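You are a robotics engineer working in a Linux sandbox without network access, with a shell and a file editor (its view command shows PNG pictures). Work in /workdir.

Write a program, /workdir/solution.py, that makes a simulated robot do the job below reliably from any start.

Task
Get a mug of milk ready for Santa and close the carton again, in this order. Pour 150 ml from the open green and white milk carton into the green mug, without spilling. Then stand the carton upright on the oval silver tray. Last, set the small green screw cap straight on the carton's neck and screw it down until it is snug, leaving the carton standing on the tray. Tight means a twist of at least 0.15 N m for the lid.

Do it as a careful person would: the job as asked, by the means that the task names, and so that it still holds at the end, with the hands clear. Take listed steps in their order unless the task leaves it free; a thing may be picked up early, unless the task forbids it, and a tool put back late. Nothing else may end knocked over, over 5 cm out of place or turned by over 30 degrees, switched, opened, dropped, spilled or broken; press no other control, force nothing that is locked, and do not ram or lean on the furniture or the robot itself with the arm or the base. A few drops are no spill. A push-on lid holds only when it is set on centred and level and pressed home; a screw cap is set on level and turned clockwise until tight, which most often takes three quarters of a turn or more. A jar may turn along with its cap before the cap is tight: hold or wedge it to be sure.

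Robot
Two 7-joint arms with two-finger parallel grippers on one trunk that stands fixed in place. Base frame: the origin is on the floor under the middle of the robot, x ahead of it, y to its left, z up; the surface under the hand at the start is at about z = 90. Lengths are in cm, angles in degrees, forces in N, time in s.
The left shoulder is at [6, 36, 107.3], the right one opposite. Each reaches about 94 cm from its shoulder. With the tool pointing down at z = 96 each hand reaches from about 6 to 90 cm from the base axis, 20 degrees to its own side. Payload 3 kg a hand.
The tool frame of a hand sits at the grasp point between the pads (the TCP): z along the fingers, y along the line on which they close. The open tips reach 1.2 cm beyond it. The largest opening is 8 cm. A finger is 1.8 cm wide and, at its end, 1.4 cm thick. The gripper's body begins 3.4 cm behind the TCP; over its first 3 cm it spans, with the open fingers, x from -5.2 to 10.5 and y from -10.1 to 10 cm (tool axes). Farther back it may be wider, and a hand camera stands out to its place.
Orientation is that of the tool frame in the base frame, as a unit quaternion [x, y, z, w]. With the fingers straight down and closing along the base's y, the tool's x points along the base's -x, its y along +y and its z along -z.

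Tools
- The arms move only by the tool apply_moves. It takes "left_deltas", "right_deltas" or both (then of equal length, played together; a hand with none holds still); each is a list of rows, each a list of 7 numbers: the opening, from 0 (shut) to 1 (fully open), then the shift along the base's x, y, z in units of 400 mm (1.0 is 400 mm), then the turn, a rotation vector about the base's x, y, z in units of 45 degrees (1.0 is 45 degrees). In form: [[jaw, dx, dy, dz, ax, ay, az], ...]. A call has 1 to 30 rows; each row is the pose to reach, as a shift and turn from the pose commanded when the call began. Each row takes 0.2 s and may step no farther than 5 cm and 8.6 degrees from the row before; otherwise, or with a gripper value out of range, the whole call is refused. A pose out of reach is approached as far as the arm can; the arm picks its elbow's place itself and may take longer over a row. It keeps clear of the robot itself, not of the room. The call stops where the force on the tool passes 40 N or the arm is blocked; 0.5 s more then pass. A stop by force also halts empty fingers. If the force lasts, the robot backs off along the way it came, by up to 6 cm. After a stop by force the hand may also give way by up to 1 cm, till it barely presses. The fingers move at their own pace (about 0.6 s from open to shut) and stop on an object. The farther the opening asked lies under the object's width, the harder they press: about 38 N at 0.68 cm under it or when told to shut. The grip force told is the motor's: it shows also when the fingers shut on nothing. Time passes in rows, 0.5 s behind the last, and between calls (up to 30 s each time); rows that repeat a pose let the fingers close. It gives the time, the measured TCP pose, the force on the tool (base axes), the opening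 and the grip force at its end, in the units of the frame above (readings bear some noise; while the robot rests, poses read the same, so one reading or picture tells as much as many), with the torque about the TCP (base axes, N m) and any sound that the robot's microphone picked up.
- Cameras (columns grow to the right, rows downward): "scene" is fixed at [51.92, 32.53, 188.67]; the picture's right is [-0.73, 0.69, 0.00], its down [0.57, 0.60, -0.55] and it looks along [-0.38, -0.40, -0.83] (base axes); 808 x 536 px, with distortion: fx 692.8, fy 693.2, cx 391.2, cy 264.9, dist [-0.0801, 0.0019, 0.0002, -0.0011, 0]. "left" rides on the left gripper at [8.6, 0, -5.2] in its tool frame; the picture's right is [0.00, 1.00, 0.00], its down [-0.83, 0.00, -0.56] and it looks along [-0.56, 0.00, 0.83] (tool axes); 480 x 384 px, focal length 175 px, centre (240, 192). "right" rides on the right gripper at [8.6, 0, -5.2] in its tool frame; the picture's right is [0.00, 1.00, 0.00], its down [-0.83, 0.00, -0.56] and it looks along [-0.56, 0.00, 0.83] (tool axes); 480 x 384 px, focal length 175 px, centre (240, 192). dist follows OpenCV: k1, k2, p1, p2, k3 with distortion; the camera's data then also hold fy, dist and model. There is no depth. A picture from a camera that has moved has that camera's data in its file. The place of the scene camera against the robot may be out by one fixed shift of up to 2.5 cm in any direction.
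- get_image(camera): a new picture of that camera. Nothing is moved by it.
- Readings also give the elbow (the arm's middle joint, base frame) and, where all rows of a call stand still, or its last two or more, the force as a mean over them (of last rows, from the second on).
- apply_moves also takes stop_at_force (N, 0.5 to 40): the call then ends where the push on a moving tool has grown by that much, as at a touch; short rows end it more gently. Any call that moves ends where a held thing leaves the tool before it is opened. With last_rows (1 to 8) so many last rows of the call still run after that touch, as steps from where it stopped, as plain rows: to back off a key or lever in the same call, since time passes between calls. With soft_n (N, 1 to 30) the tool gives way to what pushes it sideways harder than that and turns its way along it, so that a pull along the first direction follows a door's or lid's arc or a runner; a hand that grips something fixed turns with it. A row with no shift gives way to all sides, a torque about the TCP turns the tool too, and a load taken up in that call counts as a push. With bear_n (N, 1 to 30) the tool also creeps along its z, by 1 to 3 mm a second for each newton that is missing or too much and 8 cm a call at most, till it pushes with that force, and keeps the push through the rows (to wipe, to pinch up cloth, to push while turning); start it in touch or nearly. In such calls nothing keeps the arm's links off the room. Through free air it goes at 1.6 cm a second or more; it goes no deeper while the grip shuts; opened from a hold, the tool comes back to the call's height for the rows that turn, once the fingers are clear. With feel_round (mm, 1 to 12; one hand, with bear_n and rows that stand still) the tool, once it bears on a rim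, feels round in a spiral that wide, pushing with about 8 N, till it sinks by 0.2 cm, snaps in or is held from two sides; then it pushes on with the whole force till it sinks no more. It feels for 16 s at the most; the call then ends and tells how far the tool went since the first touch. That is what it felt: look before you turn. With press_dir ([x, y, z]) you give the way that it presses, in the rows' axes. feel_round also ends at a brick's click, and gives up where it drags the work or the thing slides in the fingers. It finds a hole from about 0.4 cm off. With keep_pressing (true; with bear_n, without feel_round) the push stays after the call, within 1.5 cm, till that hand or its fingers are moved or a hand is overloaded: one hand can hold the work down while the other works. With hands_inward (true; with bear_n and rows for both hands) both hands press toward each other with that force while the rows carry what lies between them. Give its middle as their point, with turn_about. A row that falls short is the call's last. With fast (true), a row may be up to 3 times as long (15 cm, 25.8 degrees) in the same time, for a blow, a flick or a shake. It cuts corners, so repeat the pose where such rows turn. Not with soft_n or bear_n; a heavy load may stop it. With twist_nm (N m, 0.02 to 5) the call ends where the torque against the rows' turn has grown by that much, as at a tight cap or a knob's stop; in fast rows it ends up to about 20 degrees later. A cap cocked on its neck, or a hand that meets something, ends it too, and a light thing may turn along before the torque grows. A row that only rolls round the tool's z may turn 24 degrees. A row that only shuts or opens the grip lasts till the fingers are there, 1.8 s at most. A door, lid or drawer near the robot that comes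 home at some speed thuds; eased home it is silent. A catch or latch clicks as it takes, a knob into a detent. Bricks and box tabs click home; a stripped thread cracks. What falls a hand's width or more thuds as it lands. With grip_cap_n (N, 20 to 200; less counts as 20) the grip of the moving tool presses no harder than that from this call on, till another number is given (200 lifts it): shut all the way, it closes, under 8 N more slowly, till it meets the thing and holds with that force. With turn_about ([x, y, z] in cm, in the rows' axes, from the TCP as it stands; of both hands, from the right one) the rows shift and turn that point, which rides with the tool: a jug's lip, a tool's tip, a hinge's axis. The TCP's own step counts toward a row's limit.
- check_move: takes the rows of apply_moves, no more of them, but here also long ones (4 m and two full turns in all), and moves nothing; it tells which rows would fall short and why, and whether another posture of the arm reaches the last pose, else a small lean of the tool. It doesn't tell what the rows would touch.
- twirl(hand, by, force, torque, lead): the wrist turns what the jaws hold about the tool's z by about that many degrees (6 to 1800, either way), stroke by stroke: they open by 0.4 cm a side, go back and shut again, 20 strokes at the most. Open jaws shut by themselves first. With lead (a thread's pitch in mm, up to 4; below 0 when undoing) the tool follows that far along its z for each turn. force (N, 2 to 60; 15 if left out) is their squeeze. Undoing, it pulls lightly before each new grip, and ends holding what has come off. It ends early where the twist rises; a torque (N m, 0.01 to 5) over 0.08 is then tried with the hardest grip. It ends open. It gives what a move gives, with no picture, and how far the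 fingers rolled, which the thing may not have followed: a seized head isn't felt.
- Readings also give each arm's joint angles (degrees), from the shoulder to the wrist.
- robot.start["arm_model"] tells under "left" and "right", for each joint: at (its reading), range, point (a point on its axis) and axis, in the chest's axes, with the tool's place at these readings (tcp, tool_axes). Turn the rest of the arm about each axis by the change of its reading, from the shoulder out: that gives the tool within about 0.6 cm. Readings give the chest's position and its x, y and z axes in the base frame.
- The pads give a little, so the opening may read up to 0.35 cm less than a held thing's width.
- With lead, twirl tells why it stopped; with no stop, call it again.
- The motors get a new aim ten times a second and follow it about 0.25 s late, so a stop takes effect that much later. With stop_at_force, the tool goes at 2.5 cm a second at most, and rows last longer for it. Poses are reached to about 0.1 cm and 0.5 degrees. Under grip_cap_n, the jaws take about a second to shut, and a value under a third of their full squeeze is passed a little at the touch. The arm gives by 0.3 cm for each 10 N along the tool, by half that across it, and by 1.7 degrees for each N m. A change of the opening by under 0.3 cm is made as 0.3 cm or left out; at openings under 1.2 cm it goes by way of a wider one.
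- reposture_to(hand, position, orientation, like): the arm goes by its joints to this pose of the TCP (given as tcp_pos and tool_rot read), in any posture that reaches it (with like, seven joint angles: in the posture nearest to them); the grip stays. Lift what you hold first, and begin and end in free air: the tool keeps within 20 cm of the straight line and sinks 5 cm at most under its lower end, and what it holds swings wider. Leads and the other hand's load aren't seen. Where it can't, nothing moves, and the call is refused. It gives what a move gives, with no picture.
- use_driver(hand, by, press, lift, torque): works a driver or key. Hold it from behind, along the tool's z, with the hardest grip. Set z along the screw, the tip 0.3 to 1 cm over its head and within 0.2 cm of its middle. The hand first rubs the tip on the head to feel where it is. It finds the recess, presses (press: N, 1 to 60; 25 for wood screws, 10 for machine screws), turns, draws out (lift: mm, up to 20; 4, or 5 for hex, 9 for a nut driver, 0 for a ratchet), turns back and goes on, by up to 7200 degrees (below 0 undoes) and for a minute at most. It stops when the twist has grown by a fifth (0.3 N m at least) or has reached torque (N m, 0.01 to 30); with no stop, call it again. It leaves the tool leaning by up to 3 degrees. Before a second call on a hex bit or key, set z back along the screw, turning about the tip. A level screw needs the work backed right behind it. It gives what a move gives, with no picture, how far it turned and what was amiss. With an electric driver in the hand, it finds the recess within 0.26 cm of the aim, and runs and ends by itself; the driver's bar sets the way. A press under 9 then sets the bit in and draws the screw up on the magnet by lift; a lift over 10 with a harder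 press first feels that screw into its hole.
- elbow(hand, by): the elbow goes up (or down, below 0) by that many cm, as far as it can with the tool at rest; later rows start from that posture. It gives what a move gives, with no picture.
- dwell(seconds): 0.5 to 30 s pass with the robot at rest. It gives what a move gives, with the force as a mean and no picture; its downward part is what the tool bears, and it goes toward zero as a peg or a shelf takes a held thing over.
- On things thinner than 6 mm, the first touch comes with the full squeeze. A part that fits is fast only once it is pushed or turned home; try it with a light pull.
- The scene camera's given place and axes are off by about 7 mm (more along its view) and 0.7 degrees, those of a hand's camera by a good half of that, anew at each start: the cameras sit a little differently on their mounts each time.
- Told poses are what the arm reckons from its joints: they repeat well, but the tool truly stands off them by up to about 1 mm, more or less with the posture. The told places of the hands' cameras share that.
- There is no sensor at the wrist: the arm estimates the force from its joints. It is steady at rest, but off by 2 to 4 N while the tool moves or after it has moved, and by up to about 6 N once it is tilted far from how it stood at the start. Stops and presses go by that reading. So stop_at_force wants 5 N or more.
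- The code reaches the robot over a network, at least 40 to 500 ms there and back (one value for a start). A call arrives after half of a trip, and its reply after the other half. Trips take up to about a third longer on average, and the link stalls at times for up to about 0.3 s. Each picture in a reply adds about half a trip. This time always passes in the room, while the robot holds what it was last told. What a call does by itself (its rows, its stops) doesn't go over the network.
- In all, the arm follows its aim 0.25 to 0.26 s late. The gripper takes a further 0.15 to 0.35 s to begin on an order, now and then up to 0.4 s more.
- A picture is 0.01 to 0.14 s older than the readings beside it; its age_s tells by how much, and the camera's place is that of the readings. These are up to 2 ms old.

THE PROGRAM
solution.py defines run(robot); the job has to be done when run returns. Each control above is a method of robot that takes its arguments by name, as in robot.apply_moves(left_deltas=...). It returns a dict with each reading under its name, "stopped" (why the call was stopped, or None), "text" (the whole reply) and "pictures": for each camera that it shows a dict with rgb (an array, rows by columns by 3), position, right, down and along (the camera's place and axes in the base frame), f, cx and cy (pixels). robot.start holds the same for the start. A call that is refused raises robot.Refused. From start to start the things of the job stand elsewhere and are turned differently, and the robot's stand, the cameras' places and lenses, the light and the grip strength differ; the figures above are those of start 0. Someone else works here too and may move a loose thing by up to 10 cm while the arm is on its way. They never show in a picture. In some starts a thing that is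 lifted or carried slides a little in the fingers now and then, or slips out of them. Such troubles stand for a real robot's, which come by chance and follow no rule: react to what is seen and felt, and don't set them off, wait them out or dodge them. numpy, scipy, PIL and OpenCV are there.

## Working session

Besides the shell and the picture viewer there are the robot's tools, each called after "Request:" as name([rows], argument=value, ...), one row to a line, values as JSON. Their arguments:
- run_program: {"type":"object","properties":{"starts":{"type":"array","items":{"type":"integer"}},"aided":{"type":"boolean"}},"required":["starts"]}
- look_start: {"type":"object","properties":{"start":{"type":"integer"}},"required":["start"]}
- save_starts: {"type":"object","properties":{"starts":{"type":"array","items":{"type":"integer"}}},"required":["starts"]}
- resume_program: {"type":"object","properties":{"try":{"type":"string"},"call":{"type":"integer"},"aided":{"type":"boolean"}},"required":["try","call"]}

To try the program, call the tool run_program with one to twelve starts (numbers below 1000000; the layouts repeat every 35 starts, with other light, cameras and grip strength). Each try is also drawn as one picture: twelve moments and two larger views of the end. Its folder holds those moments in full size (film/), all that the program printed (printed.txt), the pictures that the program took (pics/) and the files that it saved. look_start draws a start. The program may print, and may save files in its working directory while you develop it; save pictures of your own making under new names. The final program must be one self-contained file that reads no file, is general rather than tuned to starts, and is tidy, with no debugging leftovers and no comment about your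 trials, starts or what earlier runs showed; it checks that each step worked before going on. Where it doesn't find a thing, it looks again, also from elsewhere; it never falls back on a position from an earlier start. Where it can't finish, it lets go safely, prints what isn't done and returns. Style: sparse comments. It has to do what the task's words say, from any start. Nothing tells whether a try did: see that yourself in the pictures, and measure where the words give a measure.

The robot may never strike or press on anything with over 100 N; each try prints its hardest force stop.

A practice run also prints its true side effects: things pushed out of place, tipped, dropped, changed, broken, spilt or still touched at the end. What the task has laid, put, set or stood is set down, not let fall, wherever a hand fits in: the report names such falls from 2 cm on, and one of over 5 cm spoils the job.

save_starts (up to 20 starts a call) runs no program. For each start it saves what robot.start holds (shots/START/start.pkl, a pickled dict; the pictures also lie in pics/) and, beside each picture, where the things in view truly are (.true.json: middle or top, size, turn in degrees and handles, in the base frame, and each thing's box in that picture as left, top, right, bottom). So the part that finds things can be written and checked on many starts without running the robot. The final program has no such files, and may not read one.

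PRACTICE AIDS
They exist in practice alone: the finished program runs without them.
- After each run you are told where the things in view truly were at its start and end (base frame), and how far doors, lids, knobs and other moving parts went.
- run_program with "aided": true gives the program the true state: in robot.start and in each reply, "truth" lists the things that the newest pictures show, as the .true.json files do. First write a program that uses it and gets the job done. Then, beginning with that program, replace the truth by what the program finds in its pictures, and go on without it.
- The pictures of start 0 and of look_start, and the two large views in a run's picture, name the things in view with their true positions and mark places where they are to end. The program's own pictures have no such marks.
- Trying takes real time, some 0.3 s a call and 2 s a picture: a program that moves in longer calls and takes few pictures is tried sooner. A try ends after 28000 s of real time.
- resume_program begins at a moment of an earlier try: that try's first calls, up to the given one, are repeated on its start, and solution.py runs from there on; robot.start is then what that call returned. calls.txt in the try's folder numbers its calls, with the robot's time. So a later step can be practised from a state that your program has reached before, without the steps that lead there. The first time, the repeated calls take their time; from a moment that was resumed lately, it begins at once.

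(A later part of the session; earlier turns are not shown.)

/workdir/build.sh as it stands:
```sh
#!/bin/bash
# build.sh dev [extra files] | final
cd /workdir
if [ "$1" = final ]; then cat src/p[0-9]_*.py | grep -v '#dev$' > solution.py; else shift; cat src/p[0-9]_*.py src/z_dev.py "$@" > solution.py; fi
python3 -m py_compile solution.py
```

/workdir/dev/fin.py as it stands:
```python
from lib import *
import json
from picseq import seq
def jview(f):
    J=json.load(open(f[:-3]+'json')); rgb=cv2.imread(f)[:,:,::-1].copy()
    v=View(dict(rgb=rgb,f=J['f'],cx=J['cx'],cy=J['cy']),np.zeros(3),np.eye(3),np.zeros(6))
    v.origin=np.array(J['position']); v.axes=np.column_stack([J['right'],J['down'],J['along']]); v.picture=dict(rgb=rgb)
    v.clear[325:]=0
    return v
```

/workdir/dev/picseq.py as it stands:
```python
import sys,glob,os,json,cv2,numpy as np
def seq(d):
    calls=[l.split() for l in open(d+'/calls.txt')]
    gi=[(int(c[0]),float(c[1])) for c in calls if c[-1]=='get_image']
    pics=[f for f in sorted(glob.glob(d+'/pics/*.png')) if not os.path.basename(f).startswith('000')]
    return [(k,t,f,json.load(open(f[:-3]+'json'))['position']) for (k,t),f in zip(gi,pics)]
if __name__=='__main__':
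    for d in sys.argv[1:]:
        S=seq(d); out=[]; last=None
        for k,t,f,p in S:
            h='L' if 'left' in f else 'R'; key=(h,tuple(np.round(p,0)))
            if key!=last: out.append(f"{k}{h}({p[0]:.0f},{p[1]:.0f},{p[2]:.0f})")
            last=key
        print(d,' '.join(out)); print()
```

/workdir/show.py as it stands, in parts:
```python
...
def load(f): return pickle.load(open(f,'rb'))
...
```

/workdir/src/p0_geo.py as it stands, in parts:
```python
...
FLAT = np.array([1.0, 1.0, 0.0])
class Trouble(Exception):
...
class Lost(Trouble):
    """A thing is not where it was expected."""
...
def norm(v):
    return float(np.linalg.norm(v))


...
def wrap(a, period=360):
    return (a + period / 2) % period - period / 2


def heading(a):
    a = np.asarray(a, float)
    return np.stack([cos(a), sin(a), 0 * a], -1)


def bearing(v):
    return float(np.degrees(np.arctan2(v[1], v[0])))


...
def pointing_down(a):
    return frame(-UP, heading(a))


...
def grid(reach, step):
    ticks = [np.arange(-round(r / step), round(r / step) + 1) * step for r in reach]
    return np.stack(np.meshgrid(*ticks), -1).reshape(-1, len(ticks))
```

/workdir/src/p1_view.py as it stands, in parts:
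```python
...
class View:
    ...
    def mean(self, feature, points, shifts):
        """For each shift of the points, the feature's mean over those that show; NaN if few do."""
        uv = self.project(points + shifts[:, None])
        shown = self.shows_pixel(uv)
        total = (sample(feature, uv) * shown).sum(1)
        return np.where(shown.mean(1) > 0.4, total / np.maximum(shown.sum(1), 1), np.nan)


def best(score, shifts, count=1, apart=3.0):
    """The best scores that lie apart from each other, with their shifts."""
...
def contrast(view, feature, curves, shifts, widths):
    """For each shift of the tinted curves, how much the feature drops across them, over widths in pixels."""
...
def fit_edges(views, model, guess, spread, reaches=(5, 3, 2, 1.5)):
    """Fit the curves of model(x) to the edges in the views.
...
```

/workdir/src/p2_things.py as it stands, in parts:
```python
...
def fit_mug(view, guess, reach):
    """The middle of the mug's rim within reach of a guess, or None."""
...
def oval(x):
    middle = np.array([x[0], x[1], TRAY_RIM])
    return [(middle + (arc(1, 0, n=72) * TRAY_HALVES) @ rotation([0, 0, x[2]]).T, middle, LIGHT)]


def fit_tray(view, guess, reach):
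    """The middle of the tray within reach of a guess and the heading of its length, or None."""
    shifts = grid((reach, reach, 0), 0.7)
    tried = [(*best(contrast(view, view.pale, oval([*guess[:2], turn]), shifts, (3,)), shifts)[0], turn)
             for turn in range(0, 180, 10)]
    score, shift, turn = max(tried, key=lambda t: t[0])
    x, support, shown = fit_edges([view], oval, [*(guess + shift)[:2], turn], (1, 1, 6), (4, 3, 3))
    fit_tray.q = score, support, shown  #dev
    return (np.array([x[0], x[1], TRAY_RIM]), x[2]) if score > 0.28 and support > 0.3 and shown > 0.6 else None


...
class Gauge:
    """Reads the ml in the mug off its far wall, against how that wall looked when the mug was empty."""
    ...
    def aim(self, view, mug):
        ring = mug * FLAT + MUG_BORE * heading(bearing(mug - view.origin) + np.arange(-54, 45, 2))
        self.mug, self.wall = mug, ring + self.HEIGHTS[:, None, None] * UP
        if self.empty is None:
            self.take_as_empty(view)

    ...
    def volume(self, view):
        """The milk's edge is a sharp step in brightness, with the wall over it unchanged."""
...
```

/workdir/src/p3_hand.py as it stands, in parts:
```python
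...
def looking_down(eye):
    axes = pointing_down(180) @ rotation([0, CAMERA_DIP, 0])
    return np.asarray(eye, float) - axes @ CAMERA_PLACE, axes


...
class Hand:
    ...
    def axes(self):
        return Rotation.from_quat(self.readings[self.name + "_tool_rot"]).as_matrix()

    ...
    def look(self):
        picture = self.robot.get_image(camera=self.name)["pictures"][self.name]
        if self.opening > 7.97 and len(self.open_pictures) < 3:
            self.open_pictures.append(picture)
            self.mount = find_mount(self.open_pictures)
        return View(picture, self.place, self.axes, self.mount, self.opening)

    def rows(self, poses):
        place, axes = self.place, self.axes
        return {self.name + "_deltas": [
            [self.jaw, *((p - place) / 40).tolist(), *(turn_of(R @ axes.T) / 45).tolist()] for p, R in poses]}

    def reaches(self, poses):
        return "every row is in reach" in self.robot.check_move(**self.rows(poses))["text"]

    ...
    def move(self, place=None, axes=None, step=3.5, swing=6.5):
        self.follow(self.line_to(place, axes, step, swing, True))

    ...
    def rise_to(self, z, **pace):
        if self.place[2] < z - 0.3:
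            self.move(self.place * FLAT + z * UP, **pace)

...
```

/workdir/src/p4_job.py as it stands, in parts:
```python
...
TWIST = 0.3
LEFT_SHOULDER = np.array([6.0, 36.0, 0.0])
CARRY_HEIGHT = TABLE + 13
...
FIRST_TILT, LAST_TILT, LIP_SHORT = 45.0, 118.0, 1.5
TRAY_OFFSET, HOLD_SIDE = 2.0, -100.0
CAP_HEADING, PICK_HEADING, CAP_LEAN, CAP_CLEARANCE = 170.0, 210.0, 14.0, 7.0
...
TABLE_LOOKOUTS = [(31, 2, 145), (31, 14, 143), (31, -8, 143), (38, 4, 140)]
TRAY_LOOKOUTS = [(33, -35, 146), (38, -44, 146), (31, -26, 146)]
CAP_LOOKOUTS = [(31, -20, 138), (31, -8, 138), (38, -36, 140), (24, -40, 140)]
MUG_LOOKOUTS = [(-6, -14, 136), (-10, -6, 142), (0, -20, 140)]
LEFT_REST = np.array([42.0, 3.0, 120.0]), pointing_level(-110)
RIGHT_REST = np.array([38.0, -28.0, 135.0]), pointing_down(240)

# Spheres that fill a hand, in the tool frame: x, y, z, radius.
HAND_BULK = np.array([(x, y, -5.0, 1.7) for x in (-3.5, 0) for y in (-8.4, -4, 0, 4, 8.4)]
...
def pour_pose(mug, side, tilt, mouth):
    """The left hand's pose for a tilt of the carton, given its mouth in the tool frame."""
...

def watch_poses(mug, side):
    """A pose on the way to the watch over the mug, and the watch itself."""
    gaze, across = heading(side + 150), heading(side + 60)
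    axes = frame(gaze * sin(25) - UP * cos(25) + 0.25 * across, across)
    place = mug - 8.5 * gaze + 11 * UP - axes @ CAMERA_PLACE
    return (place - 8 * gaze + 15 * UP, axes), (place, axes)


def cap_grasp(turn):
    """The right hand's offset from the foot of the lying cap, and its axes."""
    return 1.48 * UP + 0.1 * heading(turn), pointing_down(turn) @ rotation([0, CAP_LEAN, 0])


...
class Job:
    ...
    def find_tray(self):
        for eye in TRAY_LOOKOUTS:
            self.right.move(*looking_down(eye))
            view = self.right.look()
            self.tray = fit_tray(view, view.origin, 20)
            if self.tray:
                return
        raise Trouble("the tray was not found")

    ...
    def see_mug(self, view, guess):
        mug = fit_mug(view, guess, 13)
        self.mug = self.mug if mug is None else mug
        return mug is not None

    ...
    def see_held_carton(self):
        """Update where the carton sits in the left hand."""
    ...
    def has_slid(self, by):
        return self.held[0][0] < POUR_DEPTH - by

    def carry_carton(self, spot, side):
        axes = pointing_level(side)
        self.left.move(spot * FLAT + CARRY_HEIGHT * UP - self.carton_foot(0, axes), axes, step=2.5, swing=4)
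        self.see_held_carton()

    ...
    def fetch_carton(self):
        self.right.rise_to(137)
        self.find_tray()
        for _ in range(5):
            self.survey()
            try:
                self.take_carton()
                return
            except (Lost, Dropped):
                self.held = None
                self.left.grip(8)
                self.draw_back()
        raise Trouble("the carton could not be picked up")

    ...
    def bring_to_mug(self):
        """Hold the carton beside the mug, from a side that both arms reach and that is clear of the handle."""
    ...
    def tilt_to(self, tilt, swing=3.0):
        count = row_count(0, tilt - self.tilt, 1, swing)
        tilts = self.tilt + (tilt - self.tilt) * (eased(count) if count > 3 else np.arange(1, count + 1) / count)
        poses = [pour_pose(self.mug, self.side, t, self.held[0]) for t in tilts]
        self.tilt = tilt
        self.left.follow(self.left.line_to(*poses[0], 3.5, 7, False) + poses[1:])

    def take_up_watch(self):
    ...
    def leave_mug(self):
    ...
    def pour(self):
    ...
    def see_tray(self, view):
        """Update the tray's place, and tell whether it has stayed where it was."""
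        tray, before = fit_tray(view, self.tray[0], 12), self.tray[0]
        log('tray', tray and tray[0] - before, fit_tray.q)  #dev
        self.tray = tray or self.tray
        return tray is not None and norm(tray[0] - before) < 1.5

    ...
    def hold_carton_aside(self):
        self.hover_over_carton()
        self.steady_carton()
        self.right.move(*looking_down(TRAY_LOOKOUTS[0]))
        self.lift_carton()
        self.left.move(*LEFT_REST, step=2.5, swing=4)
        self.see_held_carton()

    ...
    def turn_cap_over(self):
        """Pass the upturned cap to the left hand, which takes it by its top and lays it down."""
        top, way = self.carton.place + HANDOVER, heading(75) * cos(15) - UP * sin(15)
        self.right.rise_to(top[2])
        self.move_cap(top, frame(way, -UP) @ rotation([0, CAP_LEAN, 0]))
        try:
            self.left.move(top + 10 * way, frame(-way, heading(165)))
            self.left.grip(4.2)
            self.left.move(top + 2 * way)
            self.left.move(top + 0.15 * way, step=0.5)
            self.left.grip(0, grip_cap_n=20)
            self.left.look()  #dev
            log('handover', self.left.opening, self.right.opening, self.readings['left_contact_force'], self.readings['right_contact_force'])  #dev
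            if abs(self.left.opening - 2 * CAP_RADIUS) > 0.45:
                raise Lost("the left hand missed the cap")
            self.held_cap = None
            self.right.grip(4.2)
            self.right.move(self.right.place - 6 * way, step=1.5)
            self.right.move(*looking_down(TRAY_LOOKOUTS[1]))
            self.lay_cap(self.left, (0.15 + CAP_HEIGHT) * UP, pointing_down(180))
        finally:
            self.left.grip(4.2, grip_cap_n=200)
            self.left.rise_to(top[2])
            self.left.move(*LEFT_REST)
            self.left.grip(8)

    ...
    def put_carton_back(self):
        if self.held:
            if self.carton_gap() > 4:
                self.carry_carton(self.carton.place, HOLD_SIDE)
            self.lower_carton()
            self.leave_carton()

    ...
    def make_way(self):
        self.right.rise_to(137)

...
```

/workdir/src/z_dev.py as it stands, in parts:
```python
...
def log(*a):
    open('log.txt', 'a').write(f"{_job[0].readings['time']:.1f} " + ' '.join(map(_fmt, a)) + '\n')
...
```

```bash
cd /workdir && cat > dev/w5.py <<'E'
from fin import *
from multiprocessing import Pool
D=pickle.load(open('trays.pkl','rb'))
runs={}
for x in D: runs.setdefault(x['f'].split('/')[3],[]).append(x)
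pairs=[];seen=set()
for r,xs in runs.items():
    hi=[x for x in xs if x['eye'][2]>142]; lo=[x for x in xs if x['eye'][2]<139 and abs(x['eye'][1]+20)<2]
    if hi and lo and hi[0]['n'] not in seen: seen.add(hi[0]['n']); pairs.append((hi,lo[0]))
def work(p):
    cv2.setNumThreads(1)
    hi,lo=p; shifts=grid((22,22,0),.7); guess=np.array([33,-35,0.])
    near=np.linalg.norm((guess+shifts-lo['truth'])[:,:2],axis=1)
    def sc(x): v=jview(x['f']); return np.array([contrast(v,v.pale,oval([33,-35,t]),shifts,(3,)) for t in range(0,180,10)])
    a,b=sc(hi[0]),sc(lo); out={}
    L=[('mean',(a+b)/2),('min',np.minimum(a,b))]
    if len(hi)>2: L.append(('carton near',sc(hi[2])))
    for k,s in L:
        m=s.max(0); out[k]=(m[near<2.5].max(),m[near>5].max(),m[near>14].max(),m[(near>5)&(near<17)].max())
    return out
if __name__=='__main__':
    with Pool(2) as p: R=p.map(work,pairs)
    for k in ('mean','min','carton near'):
        a=np.array([r[k] for r in R if k in r])
        print(k,len(a),'true',np.quantile(a[:,0],(0,.05,.5)),'false',np.quantile(a[:,1],(.5,.95,1)),'far',np.quantile(a[:,2],(.5,.95,1)),'margin',np.quantile(a[:,0]-a[:,1],(0,.05,.5)),'farmargin',np.quantile(a[:,0]-a[:,2],(0,.05)),'within17',np.quantile(a[:,0]-a[:,3],(0,.05)))
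E
cd dev && time python3 w5.py; python3 - <<'E'
import pickle,numpy as np
P=np.array([pickle.load(open(f'/workdir/shots/{n}/start.pkl','rb'))['left_tcp_pos'] for n in range(35)]);print(P.min(0),P.max(0))
E
```

```text
mean 95 true [0.449 0.473 0.543] false [0.364 0.387 0.413] far [0.248 0.289 0.309] margin [0.118 0.143 0.176] farmargin [0.161 0.195] within17 [0.118 0.143]
min 95 true [0.41  0.438 0.516] false [0.337 0.368 0.383] far [0.218 0.257 0.28 ] margin [0.084 0.127 0.182] farmargin [0.161 0.193] within17 [0.084 0.127]
carton near 95 true [0.426 0.48  0.552] false [0.399 0.423 0.44 ] far [0.315 0.414 0.432] margin [0.054 0.068 0.154] farmargin [0.055 0.089] within17 [0.054 0.078]
[ 33.27  -7.16 126.71] [ 56.89  24.03 137.28]
real	0m52.860s
user	1m23.946s
sys	0m20.178s
```

```bash
cd /workdir && python3 - <<'E'
import re
def sub(path,a,b,n=1):
    s=open(path).read(); assert s.count(a)==n,(a,s.count(a)); open(path,'w').write(s.replace(a,b))
P2,P4='src/p2_things.py','src/p4_job.py'
sub(P2,'''def fit_tray(view, guess, reach):
    """The middle of the tray within reach of a guess and the heading of its length, or None."""
    shifts = grid((reach, reach, 0), 0.7)
    tried = [(*best(contrast(view, view.pale, oval([*guess[:2], turn]), shifts, (3,)), shifts)[0], turn)
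             for turn in range(0, 180, 10)]
    score, shift, turn = max(tried, key=lambda t: t[0])
    x, support, shown = fit_edges([view], oval,''','''def fit_tray(views, guess, reach):
    """The middle of the tray within reach of a guess and the heading of its length, or None."""
    shifts, tried = grid((reach, reach, 0), 0.7), []
    for turn in range(0, 180, 10):
        scores = [contrast(view, view.pale, oval([*guess[:2], turn]), shifts, (3,)) for view in views]
        tried.append((*best(np.mean(scores, 0), shifts)[0], turn))
    score, shift, turn = max(tried, key=lambda t: t[0])
    x, support, shown = fit_edges(views, oval,''')
sub(P2,'if score > 0.28 and support > 0.3 and shown > 0.6','if score > 0.35 and support > 0.3 and shown > 0.6')
sub(P4,'TRAY_LOOKOUTS = [(33, -35, 146), (38, -44, 146), (31, -26, 146)]','TRAY_LOOKOUTS = [(31, -23, 146), (33, -35, 146), (24, -28, 146), (38, -33, 142)]')
sub(P4,'''RIGHT_REST = np.array([38.0, -28.0, 135.0]), pointing_down(240)
''','''RIGHT_REST = np.array([38.0, -28.0, 135.0]), pointing_down(240)
RIGHT_ASIDE, RIGHT_FAR_ASIDE = looking_down((33, -35, 146)), looking_down((38, -44, 146))
''')
sub(P4,'self.right.move(*looking_down(TRAY_LOOKOUTS[0]))','self.right.move(*RIGHT_ASIDE)')
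sub(P4,'self.right.move(*looking_down(TRAY_LOOKOUTS[1]))','self.right.move(*RIGHT_FAR_ASIDE)')
sub(P4,'''        for eye in TRAY_LOOKOUTS:
            self.right.move(*looking_down(eye))
            view = self.right.look()
            self.tray = fit_tray(view, view.origin, 20)
            if self.tray:
                return
''','''        """Look from two places: a bright thing at another height can pass for the tray in one picture only."""
        views = []
        for eye in TRAY_LOOKOUTS:
            self.right.move(*looking_down(eye))
            views.append(self.right.look())
            tray = fit_tray(views[-2:], views[-1].origin, 22) if len(views) > 1 else None
            log('find tray', tray, getattr(fit_tray, 'q', None))  #dev
            if tray:
                self.tray = tray
                return
''')
sub(P4,'fit_tray(view, self.tray[0], 12)','fit_tray([view], self.tray[0], 12)')
sub(P4,'''        self.right.rise_to(137)
        self.find_tray()
''','''        self.make_way()
        self.right.move(*RIGHT_ASIDE)
        self.right.look()
''')
sub(P4,'''def watch_poses(mug, side):
    """A pose on the way to the watch over the mug, and the watch itself."""
    gaze, across = heading(side + 150), heading(side + 60)
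''','''def watch_poses(mug, towards):
    """A pose on the way to the watch over the mug, and the watch itself."""
    gaze, across = heading(towards), heading(towards - 90)
''')
sub(P4,'TRAY_OFFSET, HOLD_SIDE =','WATCH_TURNS = (150, 180, 195)\nTRAY_OFFSET, HOLD_SIDE =')
E
grep -n "def bring_to_mug" -A 46 src/p4_job.py; grep -n "def pour(self)" -A 22 src/p4_job.py; grep -n "def look" -A 8 src/p3_hand.py
```

```text
266:    def bring_to_mug(self):
267-        """Hold the carton beside the mug, from a side that both arms reach and that is clear of the handle."""
268-        easiest = np.clip(-90 - self.mug[1], -115, -88)
269-        for shift in sorted(range(-36, 37, 3), key=abs):
270-            side = easiest + shift
271-            if self.handle is not None and abs(wrap(self.handle - side - 132)) < 27:
272-                continue
273-            poses = [pour_pose(self.mug, side, tilt, self.held[0]) for tilt in (0, 40, 70, 90, 105)]
274-            if not self.left.reaches(poses):
275-                continue
276-            self.left.move(*poses[0], step=2.5, swing=4)
277-            self.see_held_carton()
278-            self.side = side
279-            self.tilt_to(FIRST_TILT)
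280-            if self.right.reaches([RIGHT_REST, *watch_poses(self.mug, side)]):
281-                log('side', side, shift, self.mug, self.handle)  #dev
282-                return
283-            log('right cannot', side)  #dev
284-            self.tilt_to(0)
285-        raise Trouble("the mug is out of reach")
286-
287-    def tilt_to(self, tilt, swing=3.0):
288-        count = row_count(0, tilt - self.tilt, 1, swing)
289-        tilts = self.tilt + (tilt - self.tilt) * (eased(count) if count > 3 else np.arange(1, count + 1) / count)
290-        poses = [pour_pose(self.mug, self.side, t, self.held[0]) for t in tilts]
291-        self.tilt = tilt
292-        self.left.follow(self.left.line_to(*poses[0], 3.5, 7, False) + poses[1:])
293-
294-    def take_up_watch(self):
295-        self.right.move(*RIGHT_REST)
296-        mug, self.watch = self.mug, watch_poses(self.mug, self.side)
297-        for pose in self.watch:
298-            self.right.move(*pose)
299-            view = self.right.look()
300-            if not self.see_mug(view, mug) or norm(self.mug - mug) > 1.2:
301-                self.mug = mug
302-                raise Lost("the mug is not where it was")
303-        self.gauge.aim(view, self.mug)
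304-
305-    def leave_mug(self):
306-        if self.tilt > FIRST_TILT:
307-            self.tilt_to(FIRST_TILT)
308-        if self.watch:
309-            near, self.watch = self.watch[0], None
310-            self.right.move(*near)
311-            self.right.move(*RIGHT_REST)
312-        if self.tilt > 0:
392:    def pour(self):
393-        for _ in range(5):
394-            self.bring_to_mug()
395-            if self.has_slid(3):
396-                self.leave_mug()
397-                self.put_carton_back()
398-                self.fetch_carton()
399-                continue
400-            try:
401-                self.take_up_watch()
402-                self.fill_mug()
403-            except Lost:
404-                self.leave_mug()
405-                self.find_mug_again()
406-                continue
407-            self.leave_mug()
408-            excess = ", which is too much" if self.poured > WANTED + 2 * LEEWAY else ""
409-            print(f"The mug holds about {self.poured:.0f} ml{excess}.")
410-            return
411-        raise Trouble("the mug does not stay in its place")
412-
413-    # ---- the tray
414-
5:def looking_down(eye):
6-    axes = pointing_down(180) @ rotation([0, CAMERA_DIP, 0])
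7-    return np.asarray(eye, float) - axes @ CAMERA_PLACE, axes
8-
9-
10-def row_count(shift, turn, step, swing):
11-    return max(1, int(np.ceil(max(norm(shift) / step, norm(turn) / swing))))
12-
13-
--
45:    def look(self):
46-        picture = self.robot.get_image(camera=self.name)["pictures"][self.name]
47-        if self.opening > 7.97 and len(self.open_pictures) < 3:
48-            self.open_pictures.append(picture)
49-            self.mount = find_mount(self.open_pictures)
50-        return View(picture, self.place, self.axes, self.mount, self.opening)
51-
52-    def rows(self, poses):
53-        place, axes = self.place, self.axes
```

```bash
cd /workdir && python3 - <<'E'
def sub(path,a,b,n=1):
    s=open(path).read(); assert s.count(a)==n,(a,s.count(a)); open(path,'w').write(s.replace(a,b))
P4='src/p4_job.py'
sub(P4,'''        self.right.move(*RIGHT_ASIDE)
        self.right.look()
''','''        self.right.move(*RIGHT_ASIDE)
        self.right.look()  # refines the camera's mount
''')
sub(P4,'''        """Hold the carton beside the mug, from a side that both arms reach and that is clear of the handle."""
        easiest = np.clip(-90 - self.mug[1], -115, -88)
        for shift in sorted(range(-36, 37, 3), key=abs):
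            side = easiest + shift
            if self.handle is not None and abs(wrap(self.handle - side - 132)) < 27:
                continue
''','''        """Hold the carton beside the mug, clear of the handle. Returns a watch that the right hand then reaches."""
        easiest, tried = np.clip(-90 - self.mug[1], -115, -88), []
        for shift in sorted(range(-36, 37, 3), key=abs):
            side = easiest + shift
            over_handle = self.handle is not None and abs(wrap(self.handle - side - 132)) < 27
            if over_handle or any(abs(shift - other) < 12 for other in tried):
                continue
''')
sub(P4,'''            if self.right.reaches([RIGHT_REST, *watch_poses(self.mug, side)]):
                log('side', side, shift, self.mug, self.handle)  #dev
                return
            log('right cannot', side)  #dev
''','''            for turn in WATCH_TURNS:
                watch = watch_poses(self.mug, side + turn)
                if self.right.reaches([RIGHT_REST, *watch]):
                    log('side', side, shift, turn, self.mug, self.handle)  #dev
                    return watch
            log('right cannot', side)  #dev
            tried.append(shift)
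''')
sub(P4,'''    def take_up_watch(self):
        self.right.move(*RIGHT_REST)
        mug, self.watch = self.mug, watch_poses(self.mug, self.side)
        for pose in self.watch:
''','''    def take_up_watch(self, watch):
        self.right.move(*RIGHT_REST)
        mug, self.watch = self.mug, watch
        for pose in watch:
''')
sub(P4,'''            self.bring_to_mug()
            if self.has_slid(3):''','''            watch = self.bring_to_mug()
            if self.has_slid(3):''')
sub(P4,'self.take_up_watch()','self.take_up_watch(watch)')
sub(P4,'"the mug does not stay in its place"','"the mug or the carton does not stay in its place"')
sub(P4,'''                self.carry_carton(self.carton.place, HOLD_SIDE)
''','''                taken = norm((self.carton.place - self.mug) * FLAT) < 12.5
                self.carry_carton(self.mug + 13 * heading(30) if taken else self.carton.place, HOLD_SIDE)
''')
E
cat > src/x_probe.py <<'E'
def run(robot):
    j = Job.__new__(Job); _job.append(j)
    j.robot, j.readings = robot, dict(robot.start)
    for name in ('left', 'right'):
        h = Hand.__new__(Hand); h.robot, h.readings, h.name = robot, j.readings, name
        h.jaw = 1.0 if h.opening > 7.9 else 0.0
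        setattr(j, name, h)
    mouth = np.array([7.8, 0, .6]); j.held = (mouth, np.eye(3)); j.see_held_carton = lambda: None
    j.mug = np.array([27.3, 23.8, 99.5]); j.side = -113.8; j.tilt = 45.; j.watch = None
    j.leave_mug()
    for x, y, handle in [(23, 29, None), (27, 29, None), (27, 27, 40), (33, 29, None), (33, 28, 30), (40, 29, None), (47, 26, None), (42, -10, None), (33, -10, None), (24, -10, None), (25, -6, 30), (22, 12, 20), (22, 20, 40), (22, 24, None), (24, 24, 20), (27, 24, 35), (28, 25, None)]:
        j.mug = np.array([x, y, 99.5]); j.handle = handle; t = j.readings['time']
        try:
            watch = j.bring_to_mug(); t = j.readings['time'] - t
            j.right.move(*RIGHT_REST); j.watch = watch
            for pose in watch: j.right.move(*pose)
            text = robot.check_move(**j.left.rows([pour_pose(j.mug, j.side, t, mouth) for t in (55, 65, 75, 85, 95, 105, 115)]))['text']
            print(x, y, handle, 'side', j.side, 'turn', round(wrap(bearing(j.mug - watch[0][0]) - bearing(j.mug - watch[1][0])) * 0 + (bearing((watch[1][0] - watch[0][0])) - j.side) % 360), f'{t:.0f}s', text[:200])
        except Trouble as e:
            print(x, y, handle, 'TROUBLE', e)
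        j.leave_mug()
E
./build.sh dev src/x_probe.py
```

```text
(no output)
```

Request:
resume_program(try="068_start1056", call=55)

```text
start 1056: the program ran to its end; ended at 601 s after 229 calls; force stops 0; side effects: none; picture: runs/071_start1056/film.png
truly, at the start (base frame, cm): milk carton middle [35.6, 10.3, 101.6], turned 108.0 degrees; mug middle [34.1, 23.7, 94.7], turned 108.0 degrees; silver tray middle [27.4, -33.8, 91.7], turned -80.0 degrees; fir garland middle [58.2, -40.2, 103.3], turned -90.0 degrees; berry sprig middle [40.9, -8.5, 92.7], turned -80.0 degrees
truly, at the end (base frame, cm): milk carton middle [36.5, 19.3, 101.6], turned 52.0 degrees; mug middle [26.3, 26.0, 94.7], turned 113.0 degrees; silver tray middle [27.4, -33.8, 91.7], turned -80.0 degrees; berry sprig middle [40.9, -8.5, 92.7], turned -80.0 degrees; table lamp middle [29.9, -54.8, 107.5], turned -90.0 degrees; lid middle [26.0, -13.0, 90.5], turned -90.0 degrees
23 29 None side -91.0 turn 195 59s every row is in reach
27 29 None side -115.0 turn 195 7s every row is in reach
27 27 40 side -121.0 turn 195 6s every row is in reach
33 29 None side -115.0 turn 180 7s every row is in reach
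33 28 30 side -130.0 turn 195 7s every row is in reach
40 29 None side -115.0 turn 180 7s every row is in reach
47 26 None side -115.0 turn 180 7s every row is in reach
42 -10 None side -88.0 turn 150 9s every row is in reach
33 -10 None TROUBLE the right hand did not get where it should: stopped in row 7 (right hand): the arm was blocked (upper arm on something outside); the commanded pose is now the measured one
24 -10 None side -100.0 turn 150 19s every row is in reach
25 -6 30 TROUBLE the mug is out of reach
22 12 20 side -84.0 turn 150 9s left hand would fall short: row 1, 2, 3, 4, 5, 6, 7 (row 1: joint 4 at its end (1 is at the shoulder); short by 4.5 cm and 11.0 degrees; another posture of the arm reaches the last pose)
22 20 40 side -119.0 turn 180 8s every row is in reach
22 24 None side -114.0 turn 180 7s every row is in reach
24 24 20 side -141.0 turn 195 7s every row is in reach
27 24 35 side -126.0 turn 180 7s every row is in reach
28 25 None TROUBLE what the left hand held slipped out
```

```bash
cd /workdir && python3 - <<'E'
def sub(path,a,b,n=1):
    s=open(path).read(); assert s.count(a)==n,(a,s.count(a)); open(path,'w').write(s.replace(a,b))
P4='src/p4_job.py'
sub(P4,'range(-36, 37, 3)','range(-48, 37, 3)')
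sub(P4,'''            for turn in WATCH_TURNS:
''','''            for turn in WATCH_TURNS if self.left.reaches(poses[2:]) else ():
''')
E
python3 dev/picseq.py runs/067_start1047 | cut -c1-330
python3 - <<'E'
import json,glob,numpy as np
rows=[]
for n in range(35):
    T={}
    for f in glob.glob(f'/workdir/shots/{n}/pics/*.true.json'):
        J=json.load(open(f)); J=J if isinstance(J,list) else J.get('things',J)
        for t in J: T[t['name']]=t
    if 'mug' in T: rows.append((*T['silver tray']['centre'][:2],*T['mug']['centre'][:2],n))
rows=np.array(sorted(rows))
for k in np.unique(rows[:,:2],axis=0):
    r=rows[(rows[:,:2]==k).all(1)]; print(k,len(r),r[:,2:4].min(0),r[:,2:4].max(0))
E
cat > src/x_probe.py <<'E'
def run(robot):
    j = Job.__new__(Job); _job.append(j)
    j.robot, j.readings = robot, dict(robot.start)
    for name in ('left', 'right'):
        h = Hand.__new__(Hand); h.robot, h.readings, h.name = robot, j.readings, name
        h.jaw = 1.0 if h.opening > 7.9 else 0.0
        setattr(j, name, h)
    mouth = np.array([7.8, 0, .6]); j.held = (mouth, np.eye(3)); j.see_held_carton = lambda: None
    j.tilt = 0.; j.watch = None
    for x, y, handle in CASES:
        j.mug = np.array([x, y, 99.5]); j.handle = handle; t = j.readings['time']; E = []
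        try:
            j.right.move(*RIGHT_REST)
            j.right.move(*looking_down(j.mug * FLAT + 8 * heading(90) + MUG_LOOKOUTS[0])); j.right.move(*RIGHT_REST)
            E.append(j.readings['right_elbow'])
            watch = j.bring_to_mug()
            j.right.move(*RIGHT_REST); j.watch = watch
            for pose in watch: j.right.move(*pose); E.append(j.readings['right_elbow'])
            print(x, y, handle, 'side', j.side, 'turn', round((bearing((watch[1][0] - watch[0][0])) - j.side) % 360), np.round(E).astype(int).tolist(), np.round(j.readings['right_joint angles']).astype(int).tolist())
        except Trouble as e:
            print(x, y, handle, 'TROUBLE', str(e)[40:140], E, j.readings['right_elbow'], j.right.place)
        j.leave_mug()
CASES = [(31, 3, None), (26, 1, None), (26, 1, 30), (33, -4, None), (33, -4, 20), (33, -4, 60), (28, -6, None), (28, -6, 30), (33, -8, None), (40, -6, None)]
E
./build.sh dev src/x_probe.py
```

```text
runs/067_start1047 3R(33,-35,146) 6L(31,2,145) 8L(27,8,131) 10L(19,-8,132) 12L(19,-8,122) 20L(19,-2,130) 23L(34,8,129) 25L(32,5,120) 27L(32,5,114) 31L(29,-0,117) 33L(29,-0,127) 36L(39,13,127) 41R(16,-5,126) 43R(21,2,111) 57L(28,15,108) 59R(21,2,111) 60L(28,15,107) 62R(21,2,111) 69L(28,15,105) 71R(21,2,111) 78L(28,15,105) 80R(21,

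[ 27.4 -43.8] 4 [26.3 10.3] [27.  17.2]
[ 27.4 -38.8] 16 [24.9  3.6] [33.7 23.1]
[ 27.4 -33.8] 6 [27.2 11. ] [34.1 24. ]
[ 32.4 -43.8] 9 [32.9 -3.8] [37.4 16.3]
```

Request:
resume_program(try="067_start1047", call=33)

```text
start 1047: the program ran to its end; ended at 329 s after 117 calls; force stops 0; side effects: milk is still touched; picture: runs/072_start1047/film.png
truly, at the start (base frame, cm): milk carton middle [26.8, -5.6, 101.6], turned 106.0 degrees; mug middle [26.8, 10.3, 94.7], turned 76.0 degrees; silver tray middle [27.4, -43.8, 91.7], turned -80.0 degrees; table lamp middle [29.9, -64.8, 107.5], turned -90.0 degrees; fir garland middle [58.2, -50.2, 103.3], turned -90.0 degrees; berry sprig middle [40.9, -18.5, 92.7], turned -80.0 degrees
truly, at the end (base frame, cm): milk carton middle [51.4, -5.0, 114.4], turned 92.0 degrees; mug middle [26.8, 10.3, 94.7], turned 76.0 degrees; silver tray middle [27.4, -43.8, 91.7], turned -80.0 degrees; berry sprig middle [40.9, -18.5, 92.7], turned -80.0 degrees; lid middle [26.0, -23.0, 90.5], turned -90.0 degrees; left sideboard drawer middle [42.2, -3.6, 76.1], slid to 0.0 (shut 0.0, open 34.0)
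truly, parts that move: left sideboard drawer slides from 0 (shut) to 340 (open) mm: 0 at the start, 0 to 0 on the way, 0 at the end
31 3 None TROUBLE ld: out of reach [] [3.8, -31.31, 139.5] [ 29.65  -3.76 127.36]
26 1 None TROUBLE ld: out of reach [] [-5.9, -36.49, 137.69] [ 37.44 -27.22 134.57]
26 1 30 side -73.0 turn 150 [[-5, -36, 138], [-13, -57, 123], [-9, -49, 133]] [52, -50, 29, 173, 17, 29, -101]
33 -4 None side -88.0 turn 150 [[-5, -36, 138], [-16, -55, 123], [-11, -46, 134]] [42, -49, 27, 172, 10, 30, -91]
33 -4 20 side -85.0 turn 150 [[-5, -36, 138], [-16, -54, 123], [-11, -47, 133]] [43, -50, 26, 173, 11, 29, -96]
33 -4 60 side -100.0 turn 150 [[-5, -35, 138], [-17, -51, 125], [-13, -42, 133]] [33, -47, 39, 167, 13, 34, -79]
28 -6 None side -88.0 turn 150 [[-5, -35, 138], [-17, -56, 118], [-22, -46, 120]] [32, -76, 52, 174, 48, 51, -111]
28 -6 30 side -73.0 turn 195 [[-5, -30, 137], [-13, -52, 128], [-21, -36, 125]] [8, -69, 28, 174, 57, 72, -207]
33 -8 None side -88.0 turn 150 [[-4, -22, 135], [-26, -39, 113], [-24, -40, 120]] [19, -76, 53, 173, 56, 52, -126]
40 -6 None side -88.0 turn 150 [[-5, -24, 136], [-23, -38, 122], [-16, -34, 131]] [12, -52, 48, 166, 50, 34, -132]
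```

```bash
cd /workdir && python3 dev/picseq.py runs/068_start1057 | cut -c1-330; python3 - <<'E'
s=open('src/x_probe.py').read()
s=s.replace("""            j.right.move(*RIGHT_REST)
            j.right.move(*looking_down(j.mug * FLAT + 8 * heading(90) + MUG_LOOKOUTS[0])); j.right.move(*RIGHT_REST)
""","""            if old is not None:
                for eye in MUG_LOOKOUTS:
                    pose = looking_down(old * FLAT + eye)
                    if j.right.reaches([pose]): j.right.move(*pose); j.right.move(*RIGHT_REST); break
            old = j.mug
""").replace("j.tilt = 0.;","old = None; j.tilt = 0.;")
s=s[:s.index('CASES =')]+"CASES = [(34, -4, None), (32, -12, None), (29, -8, None), (36, -13, None)]\n"
open('src/x_probe.py','w').write(s)
E
./build.sh dev src/x_probe.py
```

```text
runs/068_start1057 3R(33,-35,146) 6L(31,2,145) 8L(39,2,131) 12L(34,6,129) 14L(34,3,120) 16L(34,3,114) 20L(34,-3,117) 22L(34,-3,127) 25L(51,8,127) 30R(30,-12,126) 32R(34,-6,111) 38R(33,-12,136) 42L(49,0,127) 47R(31,-21,126) 49R(34,-14,111) 63L(39,-0,108) 65R(34,-14,111) 66L(39,-0,107) 68R(34,-14,111) 75L(38,0,105) 77R(34,-14,111)
```

Request:
resume_program(try="068_start1057", call=22)

```text
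start 1057: the program ran to its end; ended at 169 s after 62 calls; force stops 0; side effects: milk is still touched; picture: runs/073_start1057/film.png
truly, at the start (base frame, cm): milk carton middle [34.8, -9.2, 101.6], turned -175.0 degrees; mug middle [36.9, 1.8, 94.7], turned 178.0 degrees; silver tray middle [32.4, -43.8, 91.7], turned -80.0 degrees; table lamp middle [34.9, -64.8, 107.5], turned -90.0 degrees; fir garland middle [63.2, -50.2, 103.3], turned -90.0 degrees; berry sprig middle [45.9, -18.5, 92.7], turned -80.0 degrees; lid middle [31.0, -23.0, 90.5], turned -90.0 degrees
truly, at the end (base frame, cm): milk carton middle [47.4, -11.9, 114.6], turned -178.0 degrees; mug middle [36.9, 1.8, 94.7], turned 178.0 degrees; silver tray middle [32.4, -43.8, 91.7], turned -80.0 degrees; berry sprig middle [45.9, -18.5, 92.7], turned -80.0 degrees; lid middle [31.0, -23.0, 90.5], turned -90.0 degrees
34 -4 None side -88.0 turn 150 [[7, -36, 140], [-13, -56, 125], [-8, -46, 135]] [45, -46, 20, 172, 0, 28, -87]
32 -12 None side -100.0 turn 150 [[-5, -38, 138], [-16, -57, 118], [-27, -37, 109]] [14, -94, 60, 174, 60, 69, -117]
29 -8 None TROUBLE ld: stopped in row 7 (right hand): the arm was blocked (upper arm on something outside); the command [[-5.38, -29.4, 137.2], [-23.2, -49.4, 113.21]] [-26.39, -40.09, 108.19] [ 19.89  -9.94 104.83]
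36 -13 None side -88.0 turn 180 [[-5, -30, 137], [-19, -49, 123], [-19, -15, 108]] [-29, -99, 47, 174, 76, 100, -198]
```

```bash
cd /workdir && python3 - <<'E'
s=open('src/p4_job.py').read()
a=s.index('    def bring_to_mug(self):'); b=s.index('    def tilt_to(')
s=s[:a]+'''    def ways_to_pour(self):
        """Sides for the left hand that are clear of the mug's handle, the easiest first, each with its watches."""
        easiest = np.clip(-90 - self.mug[1], -115, -88)
        sides = [easiest + shift for shift in sorted(range(-48, 37, 3), key=abs)]
        sides = [side for side in sides if self.handle is None or abs(wrap(self.handle - side - 132)) > 27]
        for room in WRIST_ROOMS:
            for side in sides:
                watches = [watch_poses(self.mug, side + turn) for turn in WATCH_TURNS]
                yield side, [watch for watch in watches if wrist_room(*watch[1]) > room]

    def bring_to_mug(self):
        """Hold the carton tilted beside the mug. Returns a watch that the right hand then reaches."""
        tried = []
        for side, watches in self.ways_to_pour():
            poses = [pour_pose(self.mug, side, tilt, self.held[0]) for tilt in (0, 40, 70, 90, 105)]
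            if not watches or any(abs(side - other) < 8 for other in tried) or not self.left.reaches(poses):
                continue
            self.left.move(*poses[0], step=2.5, swing=4)
            self.see_held_carton()
            self.side = side
            self.tilt_to(FIRST_TILT)
            for watch in watches if self.left.reaches(poses[2:]) else ():
                if self.right.reaches([RIGHT_REST, *watch]):
                    log('side', side, (bearing(watch[1][0] - watch[0][0]) - side) % 360, self.mug, self.handle, wrist_room(*watch[1]))  #dev
                    return watch
            log('right cannot', side)  #dev
            tried.append(side)
            self.tilt_to(0)
        raise Trouble("the mug is out of reach")

'''+s[b:]
def sub(a,b):
    global s
    assert s.count(a)==1,a; s=s.replace(a,b)
sub('WATCH_TURNS = (150, 180, 195)','WATCH_TURNS, WRIST_ROOMS = (150, 180, 195), (26, 23)')
sub('LEFT_SHOULDER = np.array([6.0, 36.0, 0.0])','LEFT_SHOULDER, RIGHT_SHOULDER = np.array([[6.0, 36.0, 0.0], [6.0, -36.0, 0.0]])')
sub('''def cap_grasp(turn):''','''def wrist_room(place, axes):
    """How far the right wrist is from its shoulder. With little room, the elbow swings out behind the robot."""
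    return norm((place - 21 * axes[:, 2] - RIGHT_SHOULDER) * FLAT)


def cap_grasp(turn):''')
open('src/p4_job.py','w').write(s)
s=open('src/x_probe.py').read()
s=s.replace("np.round(E).astype(int).tolist(),","round(wrist_room(*watch[1]), 1), np.round(E).astype(int).tolist(),")
s=s[:s.index('CASES =')]+"CASES = [(35, -4, 30), (34, -4, None), (32, -12, None), (29, -8, None), (36, -13, None), (29, -8, 20), (34, -12, 0), (33, -6, 40), (41, -11, 10), (28, -3, 25)]\n"
open('src/x_probe.py','w').write(s)
E
./build.sh dev src/x_probe.py
```

```text
(no output)
```

Request:
resume_program(try="068_start1057", call=22)

```text
start 1057: the program ran to its end; ended at 388 s after 148 calls; force stops 0; side effects: milk is still touched; picture: runs/074_start1057/film.png
truly, at the start (base frame, cm): milk carton middle [34.8, -9.2, 101.6], turned -175.0 degrees; mug middle [36.9, 1.8, 94.7], turned 178.0 degrees; silver tray middle [32.4, -43.8, 91.7], turned -80.0 degrees; table lamp middle [34.9, -64.8, 107.5], turned -90.0 degrees; fir garland middle [63.2, -50.2, 103.3], turned -90.0 degrees; berry sprig middle [45.9, -18.5, 92.7], turned -80.0 degrees; lid middle [31.0, -23.0, 90.5], turned -90.0 degrees
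truly, at the end (base frame, cm): milk carton middle [37.8, 2.8, 112.9], turned -154.0 degrees; mug middle [36.9, 1.8, 94.7], turned 178.0 degrees; silver tray middle [32.4, -43.8, 91.7], turned -80.0 degrees; berry sprig middle [45.9, -18.5, 92.7], turned -80.0 degrees; lid middle [31.0, -23.0, 90.5], turned -90.0 degrees
35 -4 30 side -64.0 turn 195 32.0 [[7, -36, 140], [2, -56, 132], [4, -55, 134]] [67, -47, -39, 164, -2, 43, -182]
34 -4 None side -88.0 turn 150 27.4 [[-5, -38, 138], [-14, -56, 125], [-8, -46, 135]] [45, -46, 20, 172, 0, 28, -87]
32 -12 None side -64.0 turn 195 26.6 [[-5, -38, 138], [-3, -61, 127], [-4, -61, 126]] [55, -66, -43, 171, -14, 57, -181]
29 -8 None side -103.0 turn 150 26.4 [[-5, -38, 138], [-17, -55, 121], [-14, -49, 129]] [43, -59, 36, 172, 12, 42, -72]
36 -13 None side -76.0 turn 195 26.6 [[-5, -37, 138], [-5, -60, 127], [-6, -59, 127]] [52, -63, -40, 172, -14, 50, -173]
29 -8 20 side -70.0 turn 195 23.1 [[-5, -37, 138], [-5, -61, 125], [7, -68, 112]] [79, -90, -58, 174, -47, 67, -140]
34 -12 0 side -70.0 turn 195 26.7 [[-3, -44, 138], [4, -67, 118], [2, -67, 116]] [70, -81, -58, 169, -40, 64, -156]
33 -6 40 side -64.0 turn 195 29.4 [[-3, -44, 138], [8, -65, 123], [8, -65, 123]] [80, -68, -57, 166, -34, 53, -158]
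41 -11 10 side -88.0 turn 195 28.6 [[-3, -44, 138], [1, -65, 122], [3, -63, 125]] [70, -65, -55, 167, -40, 46, -141]
28 -3 25 side -64.0 turn 195 26.3 [[-3, -43, 138], [7, -65, 122], [8, -64, 124]] [81, -68, -49, 171, -31, 49, -152]
```

```bash
cd /workdir && python3 - <<'E'
s=open('src/p4_job.py').read()
def sub(a,b):
    global s
    assert s.count(a)==1,a; s=s.replace(a,b)
sub('WATCH_TURNS, WRIST_ROOMS = (150, 180, 195), (26, 23)','WATCH_TURNS, WRIST_ROOMS = (150, 180, 135, 195, 120), (25, 21)')
sub('LEFT_SHOULDER, RIGHT_SHOULDER = np.array([[6.0, 36.0, 0.0], [6.0, -36.0, 0.0]])','LEFT_SHOULDER = np.array([6.0, 36.0, 0.0])')
sub('''    """How far the right wrist is from its shoulder. With little room, the elbow swings out behind the robot."""
    return norm((place - 21 * axes[:, 2] - RIGHT_SHOULDER) * FLAT)
''','''    """How far the right wrist is to the left of its shoulder. With little room, the elbow swings low and wide."""
    return (place - 21 * axes[:, 2] + LEFT_SHOULDER)[1]
''')
open('src/p4_job.py','w').write(s)
s=open('src/x_probe.py').read()
s=s[:s.index('CASES =')]+"CASES = [(35, -4, 30), (34, -4, None), (32, -12, None), (29, -8, None), (36, -13, None), (29, -8, 20), (34, -12, 0), (33, -6, 40), (41, -11, 10), (28, -3, 25), (25, -5, None), (25, -3, 30), (24, 3, 35)]\n"
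open('src/x_probe.py','w').write(s)
E
./build.sh dev src/x_probe.py
```

```text
(no output)
```

Request:
resume_program(try="068_start1057", call=22)

```text
start 1057: the program ran to its end; ended at 429 s after 179 calls; force stops 0; side effects: milk is still touched; picture: runs/075_start1057/film.png
truly, at the start (base frame, cm): milk carton middle [34.8, -9.2, 101.6], turned -175.0 degrees; mug middle [36.9, 1.8, 94.7], turned 178.0 degrees; silver tray middle [32.4, -43.8, 91.7], turned -80.0 degrees; table lamp middle [34.9, -64.8, 107.5], turned -90.0 degrees; fir garland middle [63.2, -50.2, 103.3], turned -90.0 degrees; berry sprig middle [45.9, -18.5, 92.7], turned -80.0 degrees; lid middle [31.0, -23.0, 90.5], turned -90.0 degrees
truly, at the end (base frame, cm): milk carton middle [34.2, 8.1, 112.6], turned -159.0 degrees; mug middle [36.9, 1.8, 94.7], turned 178.0 degrees; silver tray middle [32.4, -43.8, 91.7], turned -80.0 degrees; berry sprig middle [45.9, -18.5, 92.7], turned -80.0 degrees; lid middle [31.0, -23.0, 90.5], turned -90.0 degrees
35 -4 30 side -73.0 turn 135 25.3 [[7, -36, 140], [-13, -55, 125], [-8, -46, 135]] [44, -45, 19, 171, -1, 26, -88]
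34 -4 None side -88.0 turn 150 25.3 [[-5, -38, 138], [-14, -55, 125], [-9, -46, 135]] [44, -47, 21, 172, 2, 28, -87]
32 -12 None side -88.0 turn 120 26.9 [[-5, -38, 138], [-18, -52, 123], [-15, -45, 130]] [35, -56, 37, 170, 8, 45, -62]
29 -8 None side -88.0 turn 135 26.0 [[-5, -38, 138], [-17, -55, 121], [-15, -49, 129]] [43, -59, 37, 173, 13, 43, -73]
36 -13 None side -88.0 turn 120 25.9 [[-5, -37, 138], [-18, -50, 124], [-14, -43, 132]] [31, -52, 32, 170, 3, 39, -64]
29 -8 20 side -82.0 turn 120 28.9 [[-5, -37, 138], [-18, -52, 123], [-16, -45, 130]] [36, -56, 43, 168, 14, 45, -65]
34 -12 0 side -88.0 turn 120 26.9 [[-5, -37, 138], [-19, -51, 123], [-15, -43, 131]] [31, -54, 37, 169, 8, 42, -64]
33 -6 40 side -64.0 turn 120 25.1 [[-5, -37, 138], [-16, -55, 123], [-12, -47, 133]] [42, -52, 28, 173, 7, 33, -84]
41 -11 10 side -88.0 turn 120 27.9 [[-5, -37, 138], [-16, -47, 129], [-9, -38, 136]] [23, -40, 32, 164, -4, 33, -64]
28 -3 25 side -79.0 turn 135 28.1 [[-5, -36, 138], [-16, -54, 122], [-13, -46, 131]] [42, -53, 39, 170, 16, 37, -80]
25 -5 None side -88.0 turn 135 29.0 [[-5, -36, 138], [-18, -54, 120], [-17, -47, 128]] [40, -60, 48, 168, 24, 46, -73]
25 -3 30 side -73.0 turn 135 26.3 [[-5, -36, 138], [-16, -57, 120], [-14, -50, 129]] [47, -60, 41, 172, 22, 40, -86]
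24 3 35 side -69.0 turn 150 27.0 [[-5, -36, 138], [-13, -57, 123], [-9, -49, 133]] [53, -49, 31, 171, 20, 28, -103]
```

```bash
cd /workdir && cat > src/x_turns.py <<'E'
def _run(robot):
    global WATCH_TURNS
    j = Job(robot); j.fetch_carton()
    odd = int(abs(robot.start['left_tcp_pos'][0]) * 100) % 2
    WATCH_TURNS = ((120, 135) if j.mug[0] > 31 and j.mug[1] < 10 else (195, 180))[odd * 0:] + (150,)
    if j.mug[1] > 18 or 5 < j.mug[1] < 10 and j.mug[0] > 31: WATCH_TURNS = WATCH_TURNS[1:]
    take, fill = j.take_up_watch, j.fill_mug
    ref = {}
    def take2(watch):
        std = watch_poses(j.mug, j.side + 150); ref.clear()
        if j.right.reaches([RIGHT_REST, *std]):
            take(std); ref.update(g=j.gauge, std=std); j.gauge = Gauge(); j.right.move(*std[0]); j.right.move(*watch[0])
            j.watch = watch; j.right.move(*watch[1]); v = j.right.look(); mug = j.mug
            if not j.see_mug(v, mug) or norm(j.mug - mug) > 1.2: print('unseen', fit_mug.q); raise Lost('x')
            j.gauge.aim(v, j.mug)
        else: take(watch)
        ref['turn'] = (bearing(watch[1][0] - watch[0][0]) - j.side) % 360
    def fill2():
        t = j.readings['time']; fill(); t = j.readings['time'] - t; tilt = j.tilt; other = None
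        if 'g' in ref:
            j.right.move(*j.watch[0]); j.right.move(*ref['std'][0]); j.right.move(*ref['std'][1]); j.watch = ref['std']
            other = ref['g'].volume(j.right.look())
        print(f"turn {ref['turn']:.0f} side {j.side:.0f} took {t:.0f}s variant {j.poured:.0f} standard {other}")
    j.take_up_watch, j.fill_mug = take2, fill2
    j.pour(); j.find_tray(); print(j.tray); j.put_carton_back()
E
./build.sh dev src/x_turns.py
```

```text
(no output)
```

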